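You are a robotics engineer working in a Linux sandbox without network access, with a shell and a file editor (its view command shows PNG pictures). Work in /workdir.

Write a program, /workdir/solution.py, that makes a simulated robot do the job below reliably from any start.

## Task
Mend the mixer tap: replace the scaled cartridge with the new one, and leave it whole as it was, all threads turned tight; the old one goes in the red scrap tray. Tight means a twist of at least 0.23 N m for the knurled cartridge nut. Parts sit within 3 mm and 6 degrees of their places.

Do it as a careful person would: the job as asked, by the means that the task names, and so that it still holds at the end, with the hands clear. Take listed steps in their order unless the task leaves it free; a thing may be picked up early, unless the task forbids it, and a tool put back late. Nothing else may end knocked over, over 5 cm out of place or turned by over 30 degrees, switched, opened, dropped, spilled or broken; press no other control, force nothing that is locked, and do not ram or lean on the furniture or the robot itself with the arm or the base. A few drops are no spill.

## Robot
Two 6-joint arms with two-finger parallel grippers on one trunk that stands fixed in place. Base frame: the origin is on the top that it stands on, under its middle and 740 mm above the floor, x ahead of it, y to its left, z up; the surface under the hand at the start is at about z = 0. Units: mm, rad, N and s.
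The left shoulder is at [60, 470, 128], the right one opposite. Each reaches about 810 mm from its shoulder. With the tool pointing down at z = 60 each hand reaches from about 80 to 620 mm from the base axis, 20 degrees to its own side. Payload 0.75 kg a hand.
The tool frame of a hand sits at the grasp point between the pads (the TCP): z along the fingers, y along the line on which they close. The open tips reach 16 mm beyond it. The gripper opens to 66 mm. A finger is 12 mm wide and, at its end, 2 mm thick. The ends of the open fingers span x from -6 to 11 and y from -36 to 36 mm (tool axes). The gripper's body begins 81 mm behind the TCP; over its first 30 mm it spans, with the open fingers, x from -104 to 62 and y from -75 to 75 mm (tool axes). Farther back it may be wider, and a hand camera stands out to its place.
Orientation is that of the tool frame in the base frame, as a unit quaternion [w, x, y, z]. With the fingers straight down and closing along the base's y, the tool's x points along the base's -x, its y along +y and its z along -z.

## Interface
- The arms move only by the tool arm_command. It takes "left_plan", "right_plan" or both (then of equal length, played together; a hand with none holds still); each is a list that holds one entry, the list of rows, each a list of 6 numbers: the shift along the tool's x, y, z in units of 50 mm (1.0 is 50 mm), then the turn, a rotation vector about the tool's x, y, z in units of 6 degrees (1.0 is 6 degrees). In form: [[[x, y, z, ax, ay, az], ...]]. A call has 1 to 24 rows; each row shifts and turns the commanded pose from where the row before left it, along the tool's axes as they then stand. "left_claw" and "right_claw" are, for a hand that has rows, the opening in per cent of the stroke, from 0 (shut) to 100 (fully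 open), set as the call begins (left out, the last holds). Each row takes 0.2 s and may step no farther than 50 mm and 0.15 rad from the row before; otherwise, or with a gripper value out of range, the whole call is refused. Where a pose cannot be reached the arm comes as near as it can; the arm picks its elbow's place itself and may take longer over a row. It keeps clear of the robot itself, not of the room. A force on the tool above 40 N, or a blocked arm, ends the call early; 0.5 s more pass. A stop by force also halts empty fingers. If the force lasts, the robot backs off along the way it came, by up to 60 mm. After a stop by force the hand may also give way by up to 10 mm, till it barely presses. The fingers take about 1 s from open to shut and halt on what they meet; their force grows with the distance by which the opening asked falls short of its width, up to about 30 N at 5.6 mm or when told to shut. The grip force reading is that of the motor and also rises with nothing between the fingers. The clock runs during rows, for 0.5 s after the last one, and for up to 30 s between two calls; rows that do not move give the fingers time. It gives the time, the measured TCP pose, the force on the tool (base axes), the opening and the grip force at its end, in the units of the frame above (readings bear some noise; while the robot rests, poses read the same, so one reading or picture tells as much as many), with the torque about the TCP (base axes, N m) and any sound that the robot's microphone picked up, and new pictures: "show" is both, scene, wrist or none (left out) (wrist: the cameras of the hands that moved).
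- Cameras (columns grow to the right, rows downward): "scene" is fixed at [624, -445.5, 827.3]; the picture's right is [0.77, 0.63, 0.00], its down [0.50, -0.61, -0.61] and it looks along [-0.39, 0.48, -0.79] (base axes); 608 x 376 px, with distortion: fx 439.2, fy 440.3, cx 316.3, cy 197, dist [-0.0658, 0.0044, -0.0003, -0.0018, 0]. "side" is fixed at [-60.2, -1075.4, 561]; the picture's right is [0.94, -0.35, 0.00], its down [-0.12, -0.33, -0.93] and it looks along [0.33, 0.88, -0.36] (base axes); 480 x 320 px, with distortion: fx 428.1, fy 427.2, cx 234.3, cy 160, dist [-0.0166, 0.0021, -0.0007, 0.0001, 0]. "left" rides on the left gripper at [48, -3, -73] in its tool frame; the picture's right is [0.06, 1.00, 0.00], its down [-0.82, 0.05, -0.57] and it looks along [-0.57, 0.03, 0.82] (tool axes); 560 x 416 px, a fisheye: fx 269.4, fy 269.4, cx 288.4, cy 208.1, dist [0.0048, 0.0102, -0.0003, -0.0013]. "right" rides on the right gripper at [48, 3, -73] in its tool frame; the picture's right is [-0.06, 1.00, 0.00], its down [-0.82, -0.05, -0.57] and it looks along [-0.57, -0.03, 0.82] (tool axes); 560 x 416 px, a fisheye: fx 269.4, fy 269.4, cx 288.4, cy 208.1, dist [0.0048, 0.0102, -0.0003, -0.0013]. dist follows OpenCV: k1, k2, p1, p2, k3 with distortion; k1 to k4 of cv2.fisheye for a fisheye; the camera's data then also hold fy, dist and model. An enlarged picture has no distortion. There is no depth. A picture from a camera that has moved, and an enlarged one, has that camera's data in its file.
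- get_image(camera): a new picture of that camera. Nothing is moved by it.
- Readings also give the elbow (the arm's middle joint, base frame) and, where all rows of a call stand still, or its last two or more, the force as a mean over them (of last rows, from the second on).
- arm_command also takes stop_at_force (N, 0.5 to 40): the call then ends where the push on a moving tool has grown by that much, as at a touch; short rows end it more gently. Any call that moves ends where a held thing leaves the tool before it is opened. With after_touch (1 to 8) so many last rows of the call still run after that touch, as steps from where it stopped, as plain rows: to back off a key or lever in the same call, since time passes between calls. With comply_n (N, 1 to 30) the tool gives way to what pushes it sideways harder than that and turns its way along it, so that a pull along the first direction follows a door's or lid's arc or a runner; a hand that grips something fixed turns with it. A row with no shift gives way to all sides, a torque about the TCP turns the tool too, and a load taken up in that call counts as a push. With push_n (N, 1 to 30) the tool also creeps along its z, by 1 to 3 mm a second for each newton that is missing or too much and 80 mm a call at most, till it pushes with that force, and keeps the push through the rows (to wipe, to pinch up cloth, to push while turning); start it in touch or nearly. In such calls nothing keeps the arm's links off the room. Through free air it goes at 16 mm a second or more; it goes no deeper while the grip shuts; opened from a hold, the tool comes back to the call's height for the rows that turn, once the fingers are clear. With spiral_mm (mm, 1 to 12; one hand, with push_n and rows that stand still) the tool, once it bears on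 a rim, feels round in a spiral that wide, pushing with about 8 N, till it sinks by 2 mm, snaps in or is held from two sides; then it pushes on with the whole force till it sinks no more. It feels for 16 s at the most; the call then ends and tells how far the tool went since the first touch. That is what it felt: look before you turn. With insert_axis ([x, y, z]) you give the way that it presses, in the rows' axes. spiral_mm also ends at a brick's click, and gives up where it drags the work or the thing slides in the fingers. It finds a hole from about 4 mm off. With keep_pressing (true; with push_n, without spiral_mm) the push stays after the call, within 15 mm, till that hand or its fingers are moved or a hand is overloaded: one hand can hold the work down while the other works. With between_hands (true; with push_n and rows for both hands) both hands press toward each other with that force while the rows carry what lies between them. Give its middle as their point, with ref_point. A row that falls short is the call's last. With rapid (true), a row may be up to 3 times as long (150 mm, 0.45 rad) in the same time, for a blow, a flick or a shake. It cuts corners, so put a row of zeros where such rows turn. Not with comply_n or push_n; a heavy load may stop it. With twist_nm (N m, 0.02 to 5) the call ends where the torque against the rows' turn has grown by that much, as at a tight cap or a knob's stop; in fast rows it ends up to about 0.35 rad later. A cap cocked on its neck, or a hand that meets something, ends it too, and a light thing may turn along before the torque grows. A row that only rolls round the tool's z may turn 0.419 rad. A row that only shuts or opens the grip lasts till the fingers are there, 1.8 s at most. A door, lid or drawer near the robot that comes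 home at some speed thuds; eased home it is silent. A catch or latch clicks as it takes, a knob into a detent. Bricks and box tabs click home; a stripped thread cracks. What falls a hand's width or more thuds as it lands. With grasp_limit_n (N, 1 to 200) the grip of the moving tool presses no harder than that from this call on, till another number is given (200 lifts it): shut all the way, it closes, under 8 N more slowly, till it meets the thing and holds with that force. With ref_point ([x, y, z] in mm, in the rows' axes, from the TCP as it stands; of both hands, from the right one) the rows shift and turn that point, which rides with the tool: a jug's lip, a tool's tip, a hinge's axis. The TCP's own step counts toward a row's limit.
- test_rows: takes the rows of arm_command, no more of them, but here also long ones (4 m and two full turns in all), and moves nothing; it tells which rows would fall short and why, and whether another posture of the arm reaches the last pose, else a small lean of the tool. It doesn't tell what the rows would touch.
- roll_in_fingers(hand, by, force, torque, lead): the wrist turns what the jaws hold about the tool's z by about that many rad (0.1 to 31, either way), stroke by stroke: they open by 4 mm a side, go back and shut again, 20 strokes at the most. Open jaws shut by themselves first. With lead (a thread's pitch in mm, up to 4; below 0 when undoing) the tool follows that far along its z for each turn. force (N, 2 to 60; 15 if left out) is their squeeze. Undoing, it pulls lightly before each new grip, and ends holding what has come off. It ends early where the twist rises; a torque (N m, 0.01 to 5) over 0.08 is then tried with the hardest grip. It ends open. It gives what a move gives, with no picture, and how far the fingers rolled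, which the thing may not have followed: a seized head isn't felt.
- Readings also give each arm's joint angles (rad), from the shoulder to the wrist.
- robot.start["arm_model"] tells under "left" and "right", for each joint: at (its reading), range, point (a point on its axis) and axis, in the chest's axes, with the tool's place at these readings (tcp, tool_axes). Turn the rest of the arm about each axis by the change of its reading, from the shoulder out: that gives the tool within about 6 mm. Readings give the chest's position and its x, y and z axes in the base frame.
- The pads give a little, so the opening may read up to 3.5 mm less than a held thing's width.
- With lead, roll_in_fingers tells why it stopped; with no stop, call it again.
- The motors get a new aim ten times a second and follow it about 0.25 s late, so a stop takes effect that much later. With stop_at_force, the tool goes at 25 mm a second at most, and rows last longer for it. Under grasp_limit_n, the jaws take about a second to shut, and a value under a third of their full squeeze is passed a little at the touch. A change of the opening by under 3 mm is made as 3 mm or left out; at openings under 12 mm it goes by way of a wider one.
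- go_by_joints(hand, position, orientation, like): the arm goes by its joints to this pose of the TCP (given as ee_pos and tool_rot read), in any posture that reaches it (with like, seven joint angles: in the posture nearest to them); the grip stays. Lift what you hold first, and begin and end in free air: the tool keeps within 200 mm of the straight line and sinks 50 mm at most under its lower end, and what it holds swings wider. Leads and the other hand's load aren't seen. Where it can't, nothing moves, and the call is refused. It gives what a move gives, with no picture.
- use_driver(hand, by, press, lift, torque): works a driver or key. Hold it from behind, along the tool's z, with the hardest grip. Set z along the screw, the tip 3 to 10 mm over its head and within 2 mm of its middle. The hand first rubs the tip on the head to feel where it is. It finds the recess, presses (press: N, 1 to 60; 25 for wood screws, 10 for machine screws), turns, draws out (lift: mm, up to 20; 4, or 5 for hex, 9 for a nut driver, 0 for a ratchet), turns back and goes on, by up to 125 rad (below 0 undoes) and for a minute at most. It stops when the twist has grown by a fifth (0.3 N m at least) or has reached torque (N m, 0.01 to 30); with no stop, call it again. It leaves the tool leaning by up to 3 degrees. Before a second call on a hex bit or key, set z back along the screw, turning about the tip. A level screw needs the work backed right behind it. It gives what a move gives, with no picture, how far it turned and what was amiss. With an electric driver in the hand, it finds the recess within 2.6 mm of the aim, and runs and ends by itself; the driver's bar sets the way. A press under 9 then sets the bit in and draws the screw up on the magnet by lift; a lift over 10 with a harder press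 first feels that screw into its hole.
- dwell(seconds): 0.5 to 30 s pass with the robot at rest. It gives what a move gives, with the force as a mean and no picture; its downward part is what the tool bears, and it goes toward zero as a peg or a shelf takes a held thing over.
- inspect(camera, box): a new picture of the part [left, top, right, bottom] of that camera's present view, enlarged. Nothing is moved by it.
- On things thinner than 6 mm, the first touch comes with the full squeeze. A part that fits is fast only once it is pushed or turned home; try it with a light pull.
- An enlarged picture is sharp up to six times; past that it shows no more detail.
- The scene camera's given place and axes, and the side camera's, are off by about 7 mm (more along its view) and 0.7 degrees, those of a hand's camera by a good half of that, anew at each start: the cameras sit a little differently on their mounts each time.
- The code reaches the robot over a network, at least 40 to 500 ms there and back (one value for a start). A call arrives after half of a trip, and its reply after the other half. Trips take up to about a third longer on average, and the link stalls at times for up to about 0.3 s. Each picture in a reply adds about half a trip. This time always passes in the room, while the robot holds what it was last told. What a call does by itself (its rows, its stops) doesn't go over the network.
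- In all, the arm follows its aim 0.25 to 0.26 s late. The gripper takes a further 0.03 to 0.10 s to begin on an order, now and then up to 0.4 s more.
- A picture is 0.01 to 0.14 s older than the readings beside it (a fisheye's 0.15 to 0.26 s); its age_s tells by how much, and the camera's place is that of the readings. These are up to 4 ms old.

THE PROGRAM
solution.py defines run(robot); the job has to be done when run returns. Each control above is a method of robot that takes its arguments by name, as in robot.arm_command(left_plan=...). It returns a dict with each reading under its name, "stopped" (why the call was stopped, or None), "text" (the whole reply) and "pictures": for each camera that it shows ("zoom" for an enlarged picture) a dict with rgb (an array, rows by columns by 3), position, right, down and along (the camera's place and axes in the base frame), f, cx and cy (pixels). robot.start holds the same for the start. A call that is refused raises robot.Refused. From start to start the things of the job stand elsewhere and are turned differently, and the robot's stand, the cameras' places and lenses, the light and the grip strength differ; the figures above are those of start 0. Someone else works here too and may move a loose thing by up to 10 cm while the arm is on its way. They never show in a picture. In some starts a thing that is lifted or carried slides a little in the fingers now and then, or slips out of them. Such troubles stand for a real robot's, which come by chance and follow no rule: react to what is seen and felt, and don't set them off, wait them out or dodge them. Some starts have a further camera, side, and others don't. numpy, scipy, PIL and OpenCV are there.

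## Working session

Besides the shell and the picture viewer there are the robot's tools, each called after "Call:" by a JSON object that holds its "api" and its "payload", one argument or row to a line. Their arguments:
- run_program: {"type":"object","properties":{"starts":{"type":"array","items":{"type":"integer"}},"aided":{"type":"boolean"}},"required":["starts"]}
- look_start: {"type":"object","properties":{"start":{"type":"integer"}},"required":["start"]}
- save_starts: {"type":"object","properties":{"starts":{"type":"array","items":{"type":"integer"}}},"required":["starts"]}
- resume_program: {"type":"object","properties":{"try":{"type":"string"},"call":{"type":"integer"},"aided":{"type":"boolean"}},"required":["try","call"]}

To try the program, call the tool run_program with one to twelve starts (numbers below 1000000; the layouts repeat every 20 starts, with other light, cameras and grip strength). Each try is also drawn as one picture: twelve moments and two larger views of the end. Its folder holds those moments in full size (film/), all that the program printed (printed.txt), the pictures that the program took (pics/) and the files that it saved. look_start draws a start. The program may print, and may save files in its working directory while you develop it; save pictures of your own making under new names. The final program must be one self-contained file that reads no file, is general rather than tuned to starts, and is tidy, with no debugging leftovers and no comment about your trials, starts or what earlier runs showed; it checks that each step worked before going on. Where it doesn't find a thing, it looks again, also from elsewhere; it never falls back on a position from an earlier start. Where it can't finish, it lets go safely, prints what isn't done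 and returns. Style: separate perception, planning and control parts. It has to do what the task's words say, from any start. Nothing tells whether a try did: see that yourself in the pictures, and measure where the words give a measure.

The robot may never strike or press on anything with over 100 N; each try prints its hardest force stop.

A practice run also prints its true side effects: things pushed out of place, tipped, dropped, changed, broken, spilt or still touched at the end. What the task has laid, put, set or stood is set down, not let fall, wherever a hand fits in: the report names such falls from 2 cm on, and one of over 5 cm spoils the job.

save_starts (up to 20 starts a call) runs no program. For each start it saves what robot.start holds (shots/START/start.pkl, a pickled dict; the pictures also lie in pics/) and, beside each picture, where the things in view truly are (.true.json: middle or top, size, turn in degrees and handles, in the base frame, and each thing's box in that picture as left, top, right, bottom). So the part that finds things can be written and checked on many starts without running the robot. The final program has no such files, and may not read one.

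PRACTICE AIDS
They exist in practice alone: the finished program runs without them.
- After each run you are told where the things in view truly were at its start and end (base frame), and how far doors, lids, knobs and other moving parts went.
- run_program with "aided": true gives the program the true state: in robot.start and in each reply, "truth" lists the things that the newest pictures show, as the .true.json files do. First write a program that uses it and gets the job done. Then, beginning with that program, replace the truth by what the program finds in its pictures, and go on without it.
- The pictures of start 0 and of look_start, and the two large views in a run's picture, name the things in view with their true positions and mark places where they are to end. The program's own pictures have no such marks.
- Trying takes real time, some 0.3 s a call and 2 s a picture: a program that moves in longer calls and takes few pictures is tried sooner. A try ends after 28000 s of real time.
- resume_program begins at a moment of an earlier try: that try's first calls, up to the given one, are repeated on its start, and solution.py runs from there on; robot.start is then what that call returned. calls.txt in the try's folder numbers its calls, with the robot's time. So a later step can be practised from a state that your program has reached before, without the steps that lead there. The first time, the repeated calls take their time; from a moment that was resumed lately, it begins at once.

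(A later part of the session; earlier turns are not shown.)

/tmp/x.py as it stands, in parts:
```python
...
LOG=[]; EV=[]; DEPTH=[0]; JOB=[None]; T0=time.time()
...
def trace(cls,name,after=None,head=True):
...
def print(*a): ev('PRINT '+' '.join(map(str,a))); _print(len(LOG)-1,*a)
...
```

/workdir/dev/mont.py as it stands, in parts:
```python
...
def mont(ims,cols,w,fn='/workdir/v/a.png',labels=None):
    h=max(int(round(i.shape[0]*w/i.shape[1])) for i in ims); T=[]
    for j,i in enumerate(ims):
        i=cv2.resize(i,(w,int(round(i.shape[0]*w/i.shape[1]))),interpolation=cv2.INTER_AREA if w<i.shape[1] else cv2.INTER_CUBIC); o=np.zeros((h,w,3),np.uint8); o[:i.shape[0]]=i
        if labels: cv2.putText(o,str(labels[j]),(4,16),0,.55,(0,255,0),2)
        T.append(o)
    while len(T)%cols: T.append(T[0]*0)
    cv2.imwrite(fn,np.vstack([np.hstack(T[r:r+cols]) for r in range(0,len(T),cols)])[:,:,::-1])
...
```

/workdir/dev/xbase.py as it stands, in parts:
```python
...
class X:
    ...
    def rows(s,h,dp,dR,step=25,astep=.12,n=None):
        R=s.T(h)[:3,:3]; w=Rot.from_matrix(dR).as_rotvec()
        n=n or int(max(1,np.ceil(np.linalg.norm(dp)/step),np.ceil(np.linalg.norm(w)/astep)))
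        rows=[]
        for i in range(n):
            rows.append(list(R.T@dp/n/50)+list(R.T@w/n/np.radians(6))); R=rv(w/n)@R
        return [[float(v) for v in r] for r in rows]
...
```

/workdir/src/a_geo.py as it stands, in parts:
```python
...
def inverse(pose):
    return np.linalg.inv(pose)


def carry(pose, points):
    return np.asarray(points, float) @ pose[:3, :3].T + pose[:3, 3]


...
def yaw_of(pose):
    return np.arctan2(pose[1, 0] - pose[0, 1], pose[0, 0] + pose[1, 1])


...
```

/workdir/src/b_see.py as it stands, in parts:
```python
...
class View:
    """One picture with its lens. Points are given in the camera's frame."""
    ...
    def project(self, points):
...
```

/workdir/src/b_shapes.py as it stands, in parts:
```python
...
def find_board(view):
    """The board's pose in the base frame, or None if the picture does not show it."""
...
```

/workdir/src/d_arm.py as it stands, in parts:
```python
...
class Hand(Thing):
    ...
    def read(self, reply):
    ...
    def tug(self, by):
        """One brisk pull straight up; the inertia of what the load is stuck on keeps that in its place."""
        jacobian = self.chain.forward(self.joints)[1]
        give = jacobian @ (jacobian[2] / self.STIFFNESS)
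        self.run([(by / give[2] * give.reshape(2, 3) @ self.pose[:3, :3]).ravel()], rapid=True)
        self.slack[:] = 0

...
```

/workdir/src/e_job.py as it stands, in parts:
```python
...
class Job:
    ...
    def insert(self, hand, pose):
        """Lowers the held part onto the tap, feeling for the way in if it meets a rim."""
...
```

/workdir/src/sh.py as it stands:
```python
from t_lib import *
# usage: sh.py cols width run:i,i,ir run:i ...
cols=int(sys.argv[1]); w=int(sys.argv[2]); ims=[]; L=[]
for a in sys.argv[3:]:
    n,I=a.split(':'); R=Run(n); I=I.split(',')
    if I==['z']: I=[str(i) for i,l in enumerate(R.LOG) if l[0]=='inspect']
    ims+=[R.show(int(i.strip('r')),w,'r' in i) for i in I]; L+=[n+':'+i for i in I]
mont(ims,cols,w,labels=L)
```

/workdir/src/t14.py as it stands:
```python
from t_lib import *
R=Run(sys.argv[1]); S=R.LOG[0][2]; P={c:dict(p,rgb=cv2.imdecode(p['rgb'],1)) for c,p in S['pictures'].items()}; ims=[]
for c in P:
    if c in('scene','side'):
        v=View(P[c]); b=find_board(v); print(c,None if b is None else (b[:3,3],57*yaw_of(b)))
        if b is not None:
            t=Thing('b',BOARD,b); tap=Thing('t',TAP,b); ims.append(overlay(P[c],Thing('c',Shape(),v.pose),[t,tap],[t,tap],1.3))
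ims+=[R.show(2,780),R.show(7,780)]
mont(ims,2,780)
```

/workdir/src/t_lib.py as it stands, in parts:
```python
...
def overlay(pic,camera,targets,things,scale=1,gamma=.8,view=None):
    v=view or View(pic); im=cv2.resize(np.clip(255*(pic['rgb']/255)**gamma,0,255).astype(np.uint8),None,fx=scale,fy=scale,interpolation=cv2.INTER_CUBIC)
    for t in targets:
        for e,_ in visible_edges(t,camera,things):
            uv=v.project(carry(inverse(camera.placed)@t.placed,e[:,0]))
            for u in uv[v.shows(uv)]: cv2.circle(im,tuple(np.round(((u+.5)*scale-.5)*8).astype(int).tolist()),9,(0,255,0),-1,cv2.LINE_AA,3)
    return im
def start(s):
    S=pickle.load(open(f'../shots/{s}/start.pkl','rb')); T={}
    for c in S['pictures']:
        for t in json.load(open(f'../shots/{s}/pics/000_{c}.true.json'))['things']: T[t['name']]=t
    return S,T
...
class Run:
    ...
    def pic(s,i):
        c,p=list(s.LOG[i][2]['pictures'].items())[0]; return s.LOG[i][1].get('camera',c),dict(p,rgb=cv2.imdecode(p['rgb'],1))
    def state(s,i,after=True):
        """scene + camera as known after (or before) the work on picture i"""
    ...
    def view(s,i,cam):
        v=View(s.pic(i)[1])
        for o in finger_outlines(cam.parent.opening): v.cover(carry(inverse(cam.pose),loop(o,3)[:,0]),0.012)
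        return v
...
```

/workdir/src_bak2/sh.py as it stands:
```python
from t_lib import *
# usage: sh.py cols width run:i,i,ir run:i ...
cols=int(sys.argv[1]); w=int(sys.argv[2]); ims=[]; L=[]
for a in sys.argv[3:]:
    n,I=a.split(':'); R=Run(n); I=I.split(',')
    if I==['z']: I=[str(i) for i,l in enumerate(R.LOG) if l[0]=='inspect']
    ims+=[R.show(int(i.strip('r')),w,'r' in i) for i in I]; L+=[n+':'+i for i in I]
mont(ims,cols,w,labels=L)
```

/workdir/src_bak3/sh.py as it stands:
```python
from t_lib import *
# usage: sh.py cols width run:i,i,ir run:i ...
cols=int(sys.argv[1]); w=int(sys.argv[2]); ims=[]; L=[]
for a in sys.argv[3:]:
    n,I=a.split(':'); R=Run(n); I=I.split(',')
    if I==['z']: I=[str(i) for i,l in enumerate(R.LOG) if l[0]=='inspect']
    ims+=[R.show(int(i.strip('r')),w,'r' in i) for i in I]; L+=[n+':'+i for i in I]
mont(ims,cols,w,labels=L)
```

Call:
{"api": "save_starts", "payload": {
  "starts": [1020,1021,1022,1023,1024,1025,1026,1027,1028,1029,1030,1031,1032,1033,1034,1035,1036,1037,1038,1039]
}}

```text
shots/1020: start.pkl, pics/000_scene.true.json, pics/000_right.true.json, pics/000_left.true.json, pics/000_side.true.json
shots/1021: start.pkl, pics/000_scene.true.json, pics/000_right.true.json, pics/000_left.true.json, pics/000_side.true.json
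shots/1022: start.pkl, pics/000_scene.true.json, pics/000_right.true.json, pics/000_left.true.json, pics/000_side.true.json
shots/1023: start.pkl, pics/000_scene.true.json, pics/000_right.true.json, pics/000_left.true.json, pics/000_side.true.json
shots/1024: start.pkl, pics/000_scene.true.json, pics/000_right.true.json, pics/000_left.true.json, pics/000_side.true.json
shots/1025: start.pkl, pics/000_scene.true.json, pics/000_right.true.json, pics/000_left.true.json, pics/000_side.true.json
shots/1026: start.pkl, pics/000_scene.true.json, pics/000_right.true.json, pics/000_left.true.json, pics/000_side.true.json
shots/1027: start.pkl, pics/000_scene.true.json, pics/000_right.true.json, pics/000_left.true.json, pics/000_side.true.json
shots/1028: start.pkl, pics/000_scene.true.json, pics/000_right.true.json, pics/000_left.true.json, pics/000_side.true.json
shots/1029: start.pkl, pics/000_scene.true.json, pics/000_right.true.json, pics/000_left.true.json, pics/000_side.true.json
shots/1030: start.pkl, pics/000_scene.true.json, pics/000_right.true.json, pics/000_left.true.json, pics/000_side.true.json
shots/1031: start.pkl, pics/000_scene.true.json, pics/000_right.true.json, pics/000_left.true.json, pics/000_side.true.json
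shots/1032: start.pkl, pics/000_scene.true.json, pics/000_right.true.json, pics/000_left.true.json, pics/000_side.true.json
shots/1033: start.pkl, pics/000_scene.true.json, pics/000_right.true.json, pics/000_left.true.json, pics/000_side.true.json
shots/1034: start.pkl, pics/000_scene.true.json, pics/000_right.true.json, pics/000_left.true.json, pics/000_side.true.json
shots/1035: start.pkl, pics/000_scene.true.json, pics/000_right.true.json, pics/000_left.true.json, pics/000_side.true.json
shots/1036: start.pkl, pics/000_scene.true.json, pics/000_right.true.json, pics/000_left.true.json, pics/000_side.true.json
shots/1037: start.pkl, pics/000_scene.true.json, pics/000_right.true.json, pics/000_left.true.json, pics/000_side.true.json
shots/1038: start.pkl, pics/000_scene.true.json, pics/000_right.true.json, pics/000_left.true.json, pics/000_side.true.json
shots/1039: start.pkl, pics/000_scene.true.json, pics/000_right.true.json, pics/000_left.true.json, pics/000_side.true.json
```

Call:
{"api": "save_starts", "payload": {
  "starts": [1040,1041,1042,1043,1044,1045,1046,1047,1048,1049,1050,1051,1052,1053,1054,1055,1056,1057,1058,1059]
}}

```text
shots/1040: start.pkl, pics/000_scene.true.json, pics/000_right.true.json, pics/000_left.true.json, pics/000_side.true.json
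shots/1041: start.pkl, pics/000_scene.true.json, pics/000_right.true.json, pics/000_left.true.json, pics/000_side.true.json
shots/1042: start.pkl, pics/000_scene.true.json, pics/000_right.true.json, pics/000_left.true.json, pics/000_side.true.json
shots/1043: start.pkl, pics/000_scene.true.json, pics/000_right.true.json, pics/000_left.true.json, pics/000_side.true.json
shots/1044: start.pkl, pics/000_scene.true.json, pics/000_right.true.json, pics/000_left.true.json, pics/000_side.true.json
shots/1045: start.pkl, pics/000_scene.true.json, pics/000_right.true.json, pics/000_left.true.json, pics/000_side.true.json
shots/1046: start.pkl, pics/000_scene.true.json, pics/000_right.true.json, pics/000_left.true.json, pics/000_side.true.json
shots/1047: start.pkl, pics/000_scene.true.json, pics/000_right.true.json, pics/000_left.true.json, pics/000_side.true.json
shots/1048: start.pkl, pics/000_scene.true.json, pics/000_right.true.json, pics/000_left.true.json, pics/000_side.true.json
shots/1049: start.pkl, pics/000_scene.true.json, pics/000_right.true.json, pics/000_left.true.json, pics/000_side.true.json
shots/1050: start.pkl, pics/000_scene.true.json, pics/000_right.true.json, pics/000_left.true.json, pics/000_side.true.json
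shots/1051: start.pkl, pics/000_scene.true.json, pics/000_right.true.json, pics/000_left.true.json, pics/000_side.true.json
shots/1052: start.pkl, pics/000_scene.true.json, pics/000_right.true.json, pics/000_left.true.json, pics/000_side.true.json
shots/1053: start.pkl, pics/000_scene.true.json, pics/000_right.true.json, pics/000_left.true.json, pics/000_side.true.json
shots/1054: start.pkl, pics/000_scene.true.json, pics/000_right.true.json, pics/000_left.true.json, pics/000_side.true.json
shots/1055: start.pkl, pics/000_scene.true.json, pics/000_right.true.json, pics/000_left.true.json, pics/000_side.true.json
shots/1056: start.pkl, pics/000_scene.true.json, pics/000_right.true.json, pics/000_left.true.json, pics/000_side.true.json
shots/1057: start.pkl, pics/000_scene.true.json, pics/000_right.true.json, pics/000_left.true.json, pics/000_side.true.json
shots/1058: start.pkl, pics/000_scene.true.json, pics/000_right.true.json, pics/000_left.true.json, pics/000_side.true.json
shots/1059: start.pkl, pics/000_scene.true.json, pics/000_right.true.json, pics/000_left.true.json, pics/000_side.true.json
```

```bash
cd /workdir/src; python3 t14.py 35_79; cat > t15.py <<'E'
from t_lib import *
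from multiprocessing import Pool
def one(s):
    S,T=start(s); tap=np.array(T['grey work board']['centre'])+[10,0,-11]; o={}
    for c in S['pictures']:
        b=find_board(View(S['pictures'][c])); o[c]=None if b is None else np.r_[b[:2,3]-tap[:2],57.3*yaw_of(b)]
    return s,o
res=Pool(2).map(one,list(range(40))+list(range(1000,1060)))
for c in('scene','side','left','right'):
    E=[(s,o[c]) for s,o in res if c in o]; ok=np.array([e for _,e in E if e is not None]); d=np.hypot(*ok[:,:2].T)
    print(c,len(E),'none',sum(e is None for _,e in E),'median %.0f p90 %.0f'%(np.median(d),np.percentile(d,90)),'yaw p90 %.1f'%np.percentile(abs(ok[:,2]),90),[(s,e.round().astype(int).tolist()) for s,e in E if e is not None and np.hypot(*e[:2])>(25 if c[0]=='s' else 60)])
E
python3 t15.py
```

```text
scene (array([365.15,   4.12,   0.  ]), np.float64(-0.4044465921133702))
side (array([372.74, -28.93,   0.  ]), np.float64(0.3175571092458315))
scene 100 none 0 median 12 p90 21 yaw p90 0.9 [(30, [-15, 27, 0]), (1007, [-89, 32, -6]), (1028, [7, 49, 0]), (1048, [-3, 29, 0]), (1055, [-30, 7, 1])]
side 100 none 0 median 8 p90 16 yaw p90 0.5 [(27, [-9, -27, 0]), (28, [-17, -27, 0]), (1052, [-42, 51, -11])]
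left 100 none 0 median 24 p90 49 yaw p90 4.6 [(0, [-20, 102, 2]), (21, [9, 125, -2]), (1024, [10, 70, -5]), (1044, [9, 64, -4]), (1055, [-2, 124, 3])]
right 100 none 0 median 19 p90 40 yaw p90 4.9 [(34, [-21, -60, 4])]Traceback (most recent call last):
  File "/workdir/src/t14.py", line 8, in <module>
    ims+=[R.show(2,780),R.show(7,780)]
                        ~~~~~~^^^^^^^
  File "/workdir/src/t_lib.py", line 43, in show
    sc,cam=s.state(i); p=s.pic(i)[1]
           ~~~~~~~^^^
  File "/workdir/src/t_lib.py", line 37, in state
    return sc,cams[s.LOG[i][1]['camera']]
                   ~~~~~~~~~~~^^^^^^^^^^
KeyError: 'camera'
```

View /workdir/v/a.png

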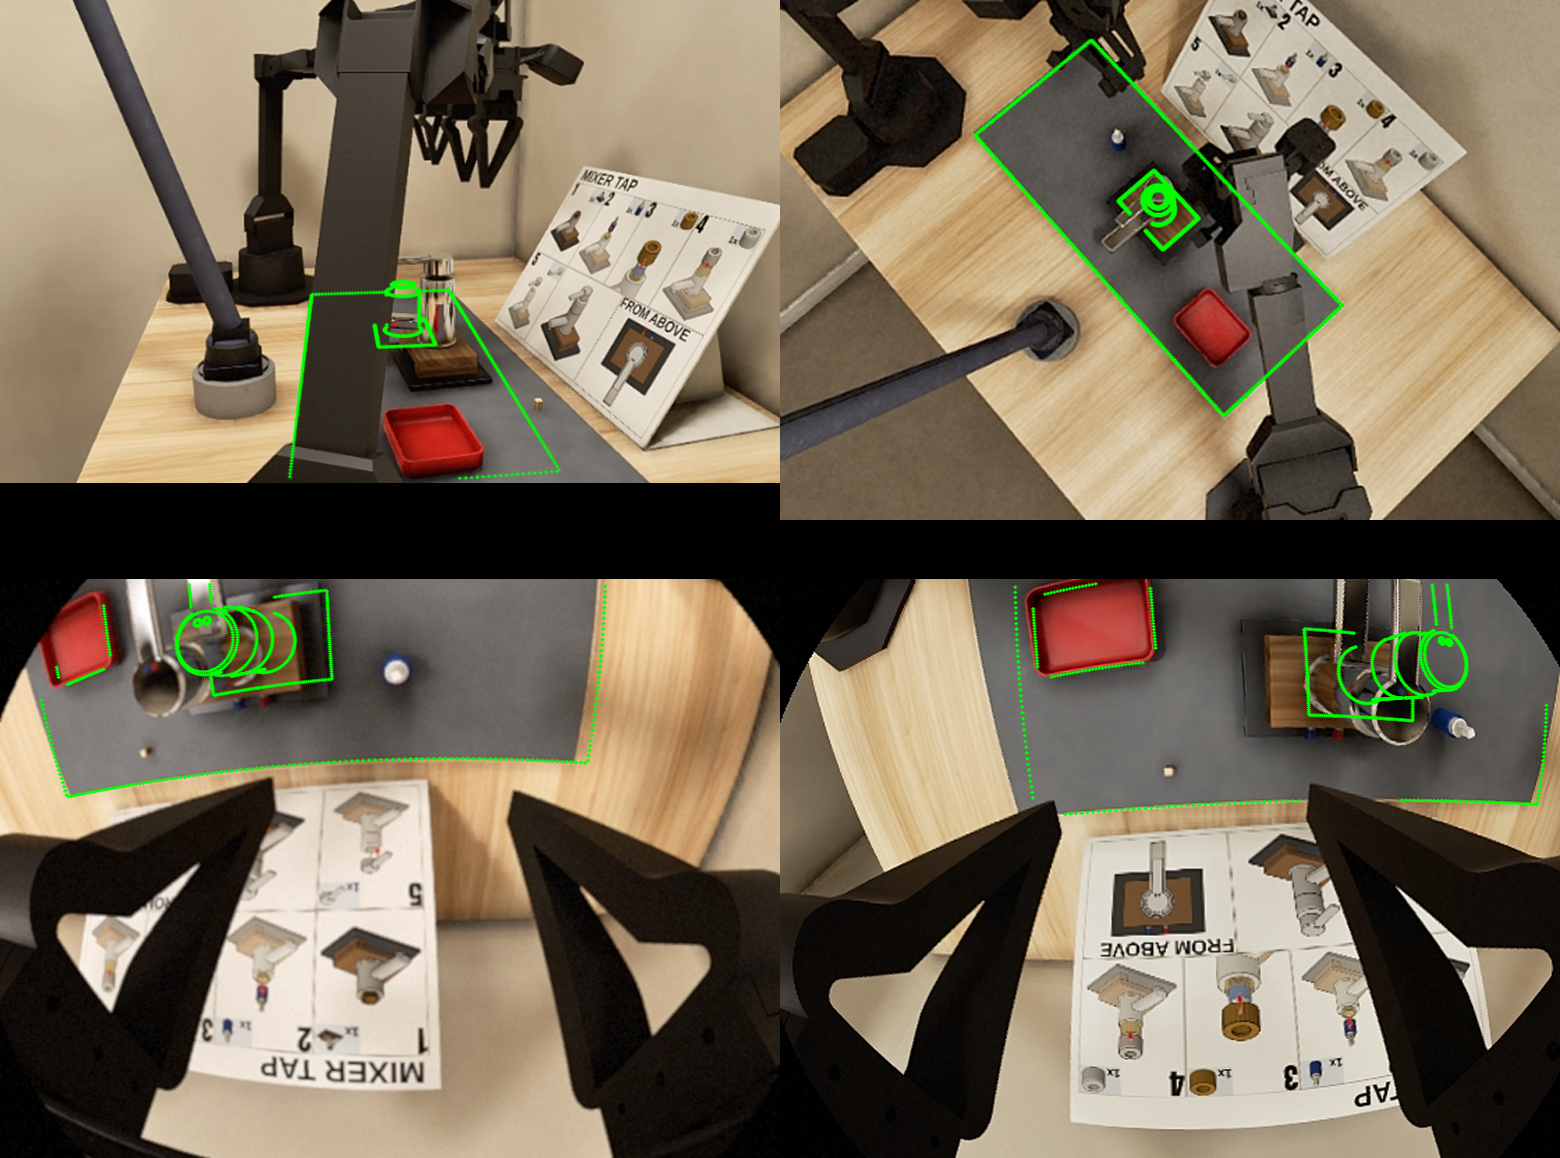

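```bash
cd /workdir/src; awk '$1>=395 && $1<=422' ../runs/035_start72/trace.txt | cut -c1-230 | tail -14; echo; awk '$1>=455 && $1<=490' ../runs/035_start74/trace.txt | cut -c1-200 | grep -v locate | head -26; echo;  awk '$1>=18 && $1<=40' ../runs/035_start75/trace.txt | cut -c1-260 | grep -v locate | head -16
```

```text
397   measure cover 0.67 [  3.8   2.1 164.4] y1 t0.7 d[-0.3  0.4  6.4  0.  -0.3 -0. ] inhand [ 3.2  0.  15.1]
397   insert(left hand,[  0.   0. 107.])
400     creep [  1.6   1.  144. ] True: 2.5/20/0.7 1.8/16/1.0 1.3/7/1.5 0.8/-1/2.1
402     locate z b 1.00/61 t 0.91/185 d[-0.3  0.4 -0.5 -0.1 -0.  -0. ] tap [1.6 1. ] 1.5
402     measure cover 0.60 [  0.5   0.6 142.9] y1 t1.6 d[ 0.5 -0.  -0.4  0.1  0.9 -0. ] inhand [ 3.3  0.1 14.7]
404     creep [  1.6   1.  137. ] True: 1.1/6/1.6 0.8/4/1.7 0.1/0/1.7
414     creep [  1.6   1.  107.5] True: 0.1/30/1.7 0.2/24/2.0 0.6/23/1.8 0.7/19/0.8 0.8/15/0.6 0.7/12/0.5 0.2/9/0.5 0.2/6/0.5 0.5/5/0.6 0.3/2/0.5 0.6/0/0.6
415   set_fingers(66) -> 66.0 at [  2.8   4.4 143.9]
418   creep [  2.8   4.4 161.9] True: 0.0/-18/0.0 0.3/-13/0.6 1.8/-4/0.8 0.8/1/1.1
420   creep [  2.2   4.9 209.2] True: 0.0/-46/0.0 1.9/-6/0.5 0.1/3/1.4
422   locate z b 0.79/31 t 0.84/186 d[-0.9  1.   0.1 -0.3 -0.3  0.1] tap [1.6 1. ] 1.5
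422   measure cover 0.66 [  3.5   3.7 101.9] y1 t0.9 d[ 2.   2.1 -6.   0.3 -0.2 -0. ]
422 PRINT Trouble: the cover does not sit in its place
422 recover()

455       measure lever 0.54 [-35.6 298.5   9. ] y-142 t0.0 d[ 0.7 -0.   0.   0.   0.   5.2]
457       creep [-36.3 298.4  50. ] True: 0.5/37/5.2 1.0/16/1.0 0.9/-1/0.5
459       measure lever 0.56 [-35.4 298.5   9. ] y-131 t0.0 d[ 0.2  0.   0.   0.   0.  10.4]
462       creep [-36.1 298.3  32. ] True: 1.1/17/10.0 1.6/11/0.5 0.4/6/0.2 0.9/-0/0.2
463     set_fingers(0) -> 39.1 at [-37.  298.8  31.1]
465     creep [-35.4 298.5  64. ] True: 0.0/-55/0.0 4.8/-25/0.2 1.7/-0/0.1
468   travel(left hand,[  4.1  -4.2 207.1]) miss [ 6.6  8.2  0.9  1.  -0.2 -1.1] q [ 1.34  0.49  0.97 -0.2   1.52  0.83]
471   measure lever 0.27 [ -3.1 -13.1 185.3] y-1 t0.9 d[0. 0. 0. 0. 0. 0.] inhand [3.5 0.8 8. ]
474   measure lever 0.20 [  2.3 -16.4 186.5] y-1 t28.9 d[0. 0. 0. 0. 0. 0.] inhand [3.9 0.8 8.4]
474   measure lever 0.20 [  1.  -15.7 185.9] y-1 t21.8 d[0. 0. 0. 0. 0. 0.] inhand [3.8 0.8 8.3]
474   measure lever 0.25 [ -0.3 -14.9 185.5] y-1 t14.6 d[0. 0. 0. 0. 0. 0.] inhand [3.7 0.8 8.2]
474   measure lever 0.30 [ -1.7 -14.2 185.3] y-1 t7.5 d[0. 0. 0. 0. 0. 0.] inhand [3.6 0.8 8.1]
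474   measure lever 0.28 [ -3.1 -13.4 185.3] y-1 t0.9 d[0. 0. 0. 0. 0. 0.] inhand [3.5 0.8 8. ]
474   measure lever 0.43 [ -4.4 -12.6 185.5] y-1 t7.0 d[0. 0. 0. 0. 0. 0.] inhand [3.4 0.8 8. ]
474   measure lever 0.14 [ -5.8 -11.8 185.9] y-1 t14.1 d[0. 0. 0. 0. 0. 0.] inhand [3.2 0.8 7.9]
474   measure lever 0.18 [ -7.1 -11.1 186.4] y-1 t21.2 d[0. 0. 0. 0. 0. 0.] inhand [3.1 0.8 7.9]
474   measure lever 0.24 [ -8.3 -10.4 187.2] y-1 t28.4 d[0. 0. 0. 0. 0. 0.] inhand [3.  0.8 7.9]
474 PRINT Trouble: the lever has shifted in the fingers
474 recover()
476   travel(left hand,[ 21.4 159.2  86.1]) miss [-0.5 -0.7 -2.5 -0.2  0.2 -0.4] q [ 1.2   0.11  1.94 -0.31  1.04  1.37]
478   creep [ 20. 160.  23.] True: 1.0/43/0.5 0.8/18/0.1 1.2/0/0.6
483   creep [ 20.  160.    8.5] False: 1.2/15/0.6 0.4/8/0.3 1.0/3/0.3[F9] 1.0/3/0.2[F13] 1.1/3/0.4[F18]
484   set_fingers(64) -> 63.4 at [ 21.3 158.2  33.5]
487   creep [ 21.3 158.2  51.5] True: 0.0/-18/0.0 4.8/-16/1.2 0.9/-6/1.1 2.3/-1/0.7
488   creep [ 21.7 160.4  87.2] True: 0.0/-37/0.0 2.7/0/0.2
488 stand_up(lever)

21       creep [  2.3  -1.  167.6] True: 0.3/15/2.1 1.0/9/2.3 1.0/5/0.3 0.2/2/0.5 0.5/-1/0.5
22     set_fingers(0) -> 39.2 at [  1.9  -0.8 166.2]
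23     bear(6) [  1.8  -0.8 166.3] F-13
24       !! heard: pop
24     tug(50) [  4.5  -5.  177.6]
25       !! stopped in row 3 (left hand): the force on the tool passed its limit at 40 N (the readings are from after the stop); the commanded pose is now the measured one
25     creep [  0.6  -0.1 184.8] False: 5.5/-29/2.0[F-13] 8.9/-12/3.2
25 PRINT Trouble: the lever was held up as it was lifted
25 recover()
27   creep [  6.8  -6.4 182.6] True: 0.0/-10/0.0 1.5/-5/0.3 0.0/2/0.2
29   travel(left hand,[ 60.7 158.7  85.4]) miss [-0.7  0.5 -2.5  0.2  0.   0.4] q [ 0.73  0.21  1.78  0.02  0.96 -0.28]
31   creep [ 60. 160.  23.] True: 0.9/43/0.4 1.1/16/0.2 0.4/1/0.1
35   creep [ 60.  160.    8.5] False: 0.4/15/0.1 2.4/7/1.1 2.0/4/0.4 2.5/3/0.9[F15]
36   set_fingers(64) -> 64.0 at [ 60.9 158.3  31.5]
39   creep [ 60.9 158.3  49.5] True: 0.0/-18/0.0 2.8/-13/0.7 1.8/-5/0.1 0.9/0/0.1
40   creep [ 60.3 157.7  86.7] True: 0.0/-37/0.0 2.4/0/0.2
```

```bash
cd /workdir/src; python3 - <<'E'
import sys; sys.path.insert(0,'.')
from t_lib import *
R=Run('35_75')
for i in range(22,28):
    n,k,r,_=R.LOG[i]; print(i,n,np.array(k['left_plan'][0]).sum(0)*[50,50,50,6,6,6],len(k['left_plan'][0]),r['left_ee_pos'],r['left_contact_force'],r['left_wrist_torque'],r['clock'])
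for d in sorted(glob.glob('/workdir/runs/03[1235]_start*')):
    L=open(d+'/trace.txt').read().split('\n'); i=next((i for i,l in enumerate(L) if 'tug(' in l),None)
    if i:
        z0=float(L[i-1 if 'bear' in L[i-1] else i-2].split('[')[1].split(']')[0].split()[2]) if 'bear' in L[i-1]+L[i-2] else 0
        print(d[-11:],'%.0f'%(float(L[i].split('[')[1].split(']')[0].split()[2])-z0),L[i-1].split('!!')[-1][:44] if '!!' in L[i-1] else '-',L[i+1].split(':')[-1][:70])
E
python3 sh.py 3 520 35_74:455,459,471,474 35_72:422 35_72:422r
```

```text
22 arm_command [0. 0. 0. 0. 0. 0.] 2 [316.6, 19.0, 166.8] [8.3, -15.0, 0.7] [0.13, 0.43, 0.0] 34.8
23 arm_command [ -4.8   -1.43 -12.59   0.94  -1.49  -0.2 ] 2 [316.5, 19.0, 166.9] [3.5, -6.2, -13.0] [-0.22, 0.1, -0.03] 35.8
24 arm_command [-15.94  -2.46 -48.41   3.1   -6.3   -0.27] 1 [319.0, 14.9, 178.6] [14.8, -31.8, -12.8] [0.38, 0.3, 0.05] 36.6
25 arm_command [  2.     2.68 -11.53   0.16   1.85  -0.3 ] 3 [321.9, 13.8, 195.3] [0.7, -2.0, 4.0] [0.27, 0.24, 0.02] 37.9
26 arm_command [ -2.28  -0.25 -10.63   0.09  -0.14   0.03] 2 [321.2, 15.0, 200.1] [-4.9, 9.4, -4.8] [-0.01, 0.01, -0.02] 38.9
27 arm_command [-2.11 -0.88 -4.82  0.27 -0.39  0.01] 2 [321.8, 13.9, 207.1] [-1.1, 1.9, 0.4] [0.23, 0.04, 0.04] 40.0
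/031_start2 63  heard: pop  10.7/23/7.7 0.8/21/2.1 0.7/11/0.3 0.6/1/1.1 0.6/1/1.1 0.6/1/1.1 0.6/1
031_start24 58  heard: pop  15.4/18/7.5 0.8/18/1.7 0.7/10/0.3 0.3/-1/1.3
031_start26 54  heard: pop  12.0/14/7.2 1.7/15/2.3[F-9] 1.4/6/0.6 0.9/3/0.5 1.0/-2/1.3
031_start29 61  heard: pop  12.6/21/7.7 0.7/21/2.3[F-10] 1.2/12/0.5 0.8/2/1.2 1.0/-0/2.0
032_start40 60  heard: pop  11.0/20/7.5 1.6/20/2.1 0.4/10/0.6 1.1/-1/1.3
032_start41 58  head pan, tilt: [-0.016, 0.899] | heard: po  [-0.016, 0.899]
032_start43 60  heard: pop  12.2/20/7.9 0.9/16/1.8 0.2/7/0.4 1.0/1/0.8
032_start45 57  head pan, tilt: [0.394, 1.073] | heard: pop  [0.394, 1.073]
032_start47 55  heard: pop  12.0/15/7.4 1.2/13/1.7[F-10] 0.2/6/1.0 0.7/-1/0.8
032_start48 54  heard: pop  9.3/14/7.4 1.4/14/2.1[F-10] 0.8/5/0.3 0.6/2/0.4 0.5/-1/0.9
032_start50 61  heard: pop  11.6/21/7.7 2.8/21/1.9 0.5/11/0.5[F-9] 1.0/6/0.5 1.3/-3/1.8
032_start51 55  heard: pop  12.5/15/7.3 1.9/18/2.1 0.8/8/0.3 0.5/1/0.7
032_start53 60  heard: pop  11.0/20/7.8 1.2/17/1.8 1.0/7/0.2 0.7/1/0.9
032_start55 56  heard: pop  9.1/16/7.6 0.6/15/1.9[F-10] 0.8/7/0.3 0.3/2/0.5 0.2/1/0.5
032_start59 60  heard: pop  11.8/21/7.3 0.3/23/2.0 0.9/12/0.4 1.7/3/0.9 1.6/3/1.0 0.8/-1/1.4
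033_start41 58  head pan, tilt: [-0.016, 0.899] | heard: po  [-0.016, 0.899]
033_start43 56  heard: pop  10.5/15/7.7 0.3/13/1.5[F-10] 1.1/5/0.3 0.1/-0/1.0
033_start45 58  head pan, tilt: [0.394, 1.073] | heard: pop  [0.394, 1.073]
033_start46 56  heard: pop  12.6/17/7.5 1.7/19/2.1[F-10] 0.8/9/0.3[F-11] 1.2/4/0.5 0.4/-1/1.4
033_start50 57  heard: pop  11.8/17/7.4 1.4/18/2.1[F-10] 0.8/8/0.3 1.0/3/0.6 1.0/1/0.7
033_start55 53  heard: pop  9.1/13/7.3 0.6/15/2.4[F-9] 0.5/6/0.6 0.6/0/0.7
033_start56 58  heard: pop  10.4/18/7.5 1.5/21/2.3[F-10] 1.7/12/0.3 0.7/4/0.9 0.5/-0/1.8
033_start57 56  heard: pop  11.4/16/7.7 1.6/15/1.9 1.0/7/0.1 0.3/1/1.1
033_start58 56  heard: pop  11.3/16/7.3 1.3/16/2.3[F-10] 1.7/4/0.2[F-10] 0.9/1/0.3
035_start72 59  heard: pop  11.6/19/7.8 1.0/17/2.0 0.7/7/0.3 1.1/2/0.8 0.7/-0/1.1
035_start73 57  heard: pop  12.4/17/7.6 2.0/17/2.2 0.2/7/0.3 0.6/2/1.0 0.7/1/0.8
035_start74 57  heard: pop  9.3/17/7.1 0.9/16/2.2 1.7/7/0.3 0.7/0/0.9
035_start75 11  heard: pop  the force on the tool passed its limit at 40 N (the readings are from
035_start76 59  heard: pop  12.3/19/7.7 0.4/17/2.1 0.9/9/0.4 0.5/-0/0.9
035_start77 55  heard: pop  11.4/15/7.7 0.9/11/1.7 0.6/0/0.5
035_start78 56  heard: pop  12.8/16/7.4 3.2/16/2.0[F-10] 1.3/7/0.7[F-10] 0.6/-1/0.8
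035_start79 58  heard: pop  10.3/19/7.2 1.9/19/2.0[F-9] 1.3/10/0.5[F-10] 0.5/-1/1.1[F-10]
035_start80 56  heard: pop  6.3/17/7.2 5.3/23/2.5 1.1/15/0.8 0.4/6/0.9 0.8/-1/2.0
035_start81 58  heard: pop  10.1/18/7.7 2.3/16/1.9[F-10] 0.7/7/0.4[F-10] 0.9/4/0.2 0.9/-3/1.2
035_start82 56  heard: pop  11.8/17/7.2 0.4/22/2.3 0.7/12/0.4 1.0/2/0.9 0.5/1/1.2
```

View /workdir/v/a.png

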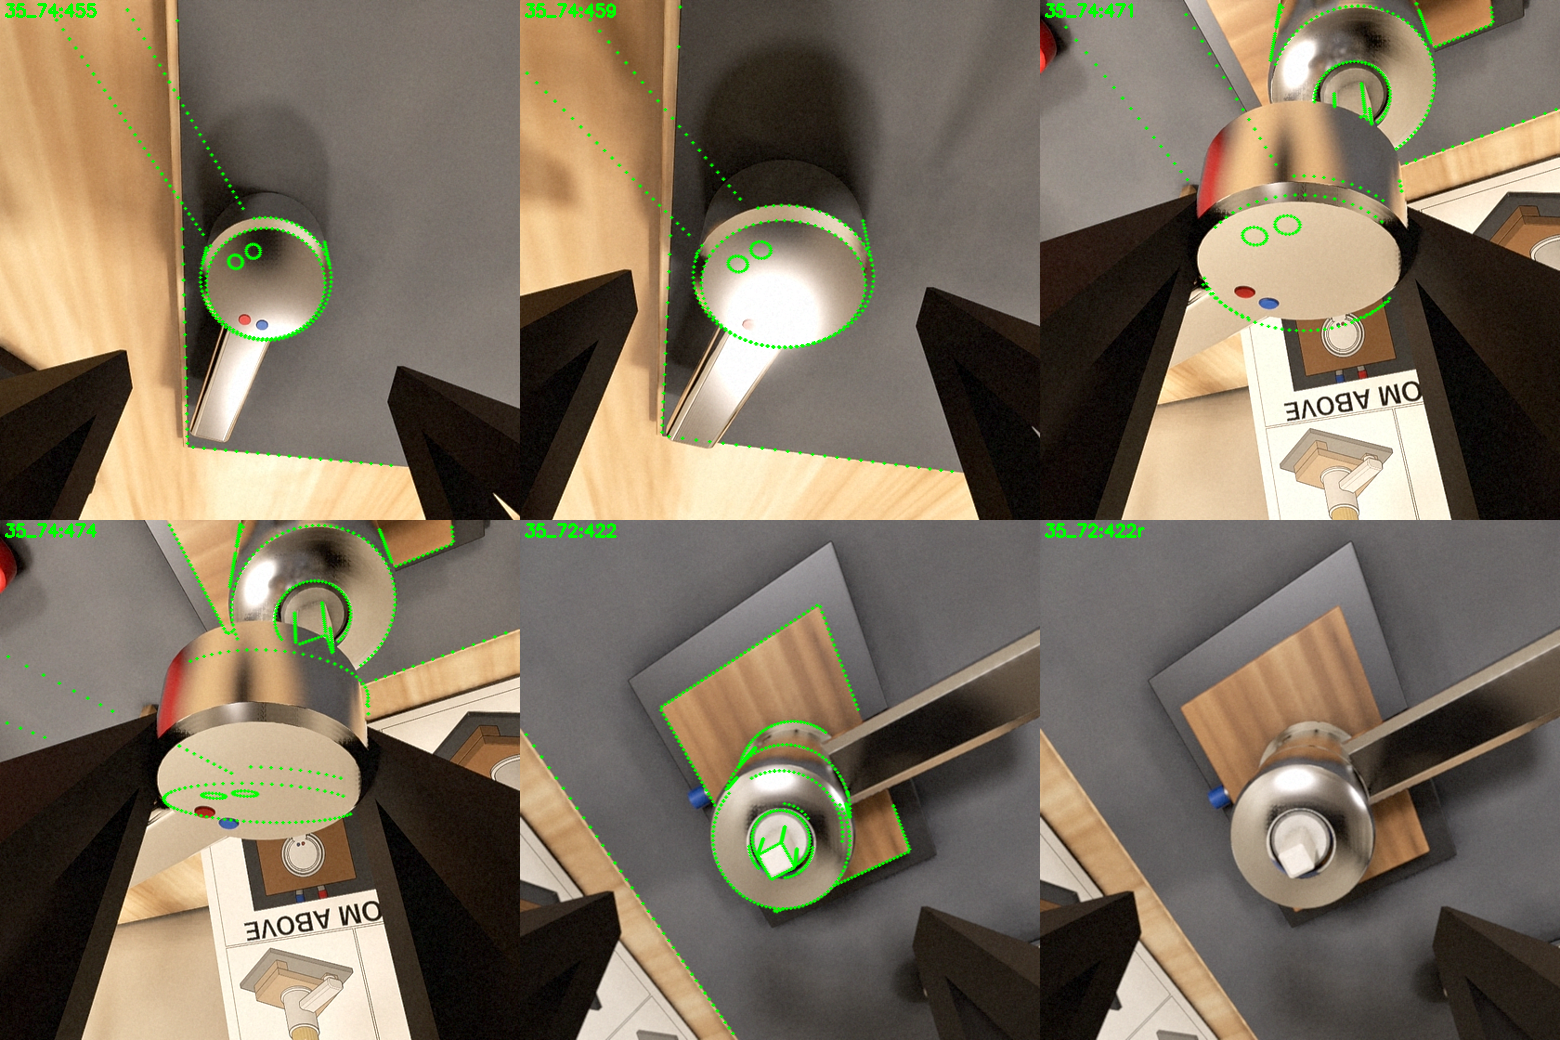

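```bash
cd /workdir/src; cat > t16.py <<'E'
from t_lib import *
import re
# all measurements of a part, by situation
name=sys.argv[1]; rows={}
for d in sorted(glob.glob('/workdir/runs/03[125]_start*')):
    for l in open(d+'/trace.txt'):
        m=re.match(r'(\d+) +measure %s (\S+) \[(.*?)\]'%name,l)
        if m:
            z=float(m[3].split()[2]); k='hand' if 'inhand' in l else 'tap' if z>60 else 'board'
            rows.setdefault(k,[]).append((float(m[2]),z,d[-11:].split('/')[-1].replace('_start','_').lstrip('0')+':'+m[1]))
for k,v in rows.items():
    a=np.array([x[:2] for x in v]); print(k,len(v),'share',np.percentile(a[:,0],[5,25,50,75]),'z',np.percentile(a[:,1],[0,5,50,95,100]),[x[2] for x in sorted(v)[:5]])
E
for n in cover lever nut "new cartridge" "old cartridge"; do echo $n; python3 t16.py "$n"; done; grep -n "measure cover" ../runs/035_start7[67]/trace.txt | cut -c1-120
```

```text
cover
tap 95 share [0.3  0.68 0.78 0.86] z [101.9  106.67 107.1  120.5  120.5 ] ['35_83:40', '35_83:40', '35_83:40', '35_83:40', '35_83:40']
hand 68 share [0.57 0.62 0.68 0.71] z [ 53.9   60.91 142.95 172.37 174.1 ] ['35_76:406', '32_50:73', '35_72:456', '32_47:71', '32_55:84']
board 103 share [0.09 0.41 0.67 0.72] z [ 8.   8.8  9.4 42.5 42.5] ['31_24:408', '31_24:414', '32_59:399', '35_83:45', '31_24:413']
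lever
tap 122 share [0.26 0.76 0.81 0.85] z [144.2 144.6 145.1 152.  152. ] ['35_83:22', '35_83:22', '35_83:22', '35_83:22', '35_83:17']
hand 75 share [0.23 0.66 0.73 0.78] z [ 60.4   62.69 168.8  186.12 187.7 ] ['35_74:474', '35_74:474', '35_74:474', '35_74:474', '35_74:474']
board 157 share [0.19 0.3  0.57 0.78] z [ 7.5  8.2  9.1 31.  31. ] ['32_51:450', '35_74:445', '35_83:31', '35_83:31', '35_83:27']
nut
tap 386 share [0.63 0.81 0.88 0.92] z [107.5 107.9 110.2 113.1 114.6] ['35_83:110', '35_83:58', '35_83:68', '35_83:105', '35_83:88']
hand 64 share [0.8  0.85 0.92 0.95] z [ 58.4   61.91 129.6  171.54 172.2 ] ['32_59:290', '32_59:298', '35_77:163', '35_75:173', '35_72:170']
board 81 share [0.02 0.72 0.79 0.87] z [ 8.   8.2  9.  35.  35. ] ['32_47:291', '32_47:287', '32_47:291', '32_47:293', '32_47:292']
new cartridge
board 170 share [0.1  0.32 0.82 0.93] z [ 0.   9.   9.  21.5 25.5] ['35_73:6', '35_73:6', '35_73:6', '32_55:12', '35_75:6']
hand 40 share [0.7  0.77 0.82 0.87] z [124.   124.68 133.35 141.91 142.4 ] ['35_80:253', '35_80:257', '31_24:268', '32_47:260', '31_24:263']
tap 20 share [0.8  0.82 0.84 0.88] z [ 99.6   99.79 101.   101.33 101.9 ] ['35_82:268', '32_48:272', '31_26:285', '35_75:270', '32_51:288']
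old cartridge
tap 44 share [0.67 0.73 0.78 0.82] z [100.4  100.4  101.   102.37 103.4 ] ['35_73:191', '32_51:205', '32_47:196', '35_72:188', '35_80:200']
hand 22 share [0.75 0.8  0.83 0.86] z [64.3  64.58 68.3  71.34 72.  ] ['35_73:212', '35_80:219', '32_47:218', '35_74:216', '35_81:214']
board 22 share [0.77 0.8  0.81 0.87] z [12.1  12.21 12.8  13.7  13.8 ] ['35_77:218', '35_73:224', '31_2:273', '35_72:221', '32_47:230']
../runs/035_start76/trace.txt:51:46       measure cover 0.87 [  0.    1.5 106.9] y0 t0.6 d[-0.  -0.7 -0.1 -0.6  0.   0. 
../runs/035_start76/trace.txt:54:52       measure cover 0.74 [ -0.    1.6 106.9] y0 t0.9 d[-0.1  0.1 -0.  -0.2  0.2  0. 
../runs/035_start76/trace.txt:61:71   measure cover 0.58 [-99.9 161.6  63.4] y-0 t0.9 d[ 0.5 -0.1  0.2  0.1  0.8  0. ] i
../runs/035_start76/trace.txt:68:83   measure cover 0.70 [-101.5  159.5    9.1] y0 t0.1 d[-0.5 -0.4  0.   0.   0.   0. ]
../runs/035_start76/trace.txt:280:384       measure cover 0.76 [-101.8  156.9    9.1] y0 t0.1 d[-0.4 -2.7  0.   0.   0. 
../runs/035_start76/trace.txt:283:388       measure cover 0.67 [-101.5  156.3    9.1] y0 t0.1 d[ 0.4 -0.6  0.   0.   0. 
../runs/035_start76/trace.txt:289:400   measure cover 0.61 [  1.1  -0.5 169.3] y0 t0.2 d[ 0.4  0.9 -0.1 -0.3 -0.1  0. ] 
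../runs/035_start76/trace.txt:293:406     measure cover 0.51 [ -1.    1.9 142.1] y-0 t0.9 d[ 0.2  0.1 -0.2 -0.3  0.3  0.
../runs/035_start76/trace.txt:300:427   measure cover 0.86 [ -0.3   1.3 107.1] y-0 t0.7 d[-0.4 -0.5 -1.3  0.1 -0.1 -0. ]
../runs/035_start77/trace.txt:51:47       measure cover 0.87 [  1.2   0.6 107.4] y-0 t0.5 d[ 0.2 -1.2  0.4 -0.4 -0.3  0.
../runs/035_start77/trace.txt:54:52       measure cover 0.84 [  1.3   0.5 106.9] y-0 t0.2 d[ 0.1 -0.1 -0.5  0.2  0.3  0.
../runs/035_start77/trace.txt:61:69   measure cover 0.67 [-98.5 162.3  62.7] y0 t0.7 d[ 0.3 -0.2  0.   0.2  0.3 -0. ] in
../runs/035_start77/trace.txt:68:80   measure cover 0.76 [-99.9 159.5   9.4] y-0 t0.5 d[ 0.  -0.3  0.   0.   0.   0. ]
../runs/035_start77/trace.txt:280:379       measure cover 0.76 [-100.1  159.8    9.4] y-0 t0.5 d[-0.1  0.3  0.   0.   0.
../runs/035_start77/trace.txt:283:383       measure cover 0.61 [-99.8 160.    9.4] y-0 t0.5 d[0.3 0.2 0.  0.  0.  0. ]
../runs/035_start77/trace.txt:289:394   measure cover 0.76 [  0.5   3.6 171.7] y-0 t1.3 d[ 0.1  0.9  0.3  0.1 -0.7 -0. ]
../runs/035_start77/trace.txt:293:400     measure cover 0.72 [  1.4   3.  144.4] y-0 t1.8 d[ 0.   0.1 -0.   0.   0.  -0.
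../runs/035_start77/trace.txt:300:423   measure cover 0.93 [  1.6   2.4 106.6] y-0 t0.5 d[-0.4 -1.1 -1.5  0.7  1.5 -0. ]
```

```bash
cd /workdir/src; cat > crop.py <<'E'
from t_lib import *
# crop.py part cols width run:i[r],...  : pictures cut round the part
name=sys.argv[1]; cols=int(sys.argv[2]); w=int(sys.argv[3]); ims=[]; L=[]
for a in sys.argv[4:]:
    n,I=a.split(':'); R=Run(n)
    for s in I.split(','):
        i=int(s.strip('r')); sc,cam=R.state(i); t=getattr(sc,name); p=R.pic(i)[1]; v=R.view(i,cam)
        m=carry(inverse(cam.placed)@t.placed,t.shape.middle); c=v.project(m); h=v.focal[0]*(60 if name=='lever' else 36)/np.linalg.norm(m); k=w/2/h
        im=overlay(p,cam,[] if 'r' in s else [t],sc.things,k,gamma=.65,view=v)
        ims.append(cv2.getRectSubPix(im,(w,w),tuple((c*k).tolist()))); L.append(n+':'+s)
mont(ims,cols,w,labels=L)
E
python3 crop.py cover 4 400 35_76:406,406r,388,388r 35_72:422,422r 35_77:400,400r,383,383r,52,52r
```

```text
(no output)
```

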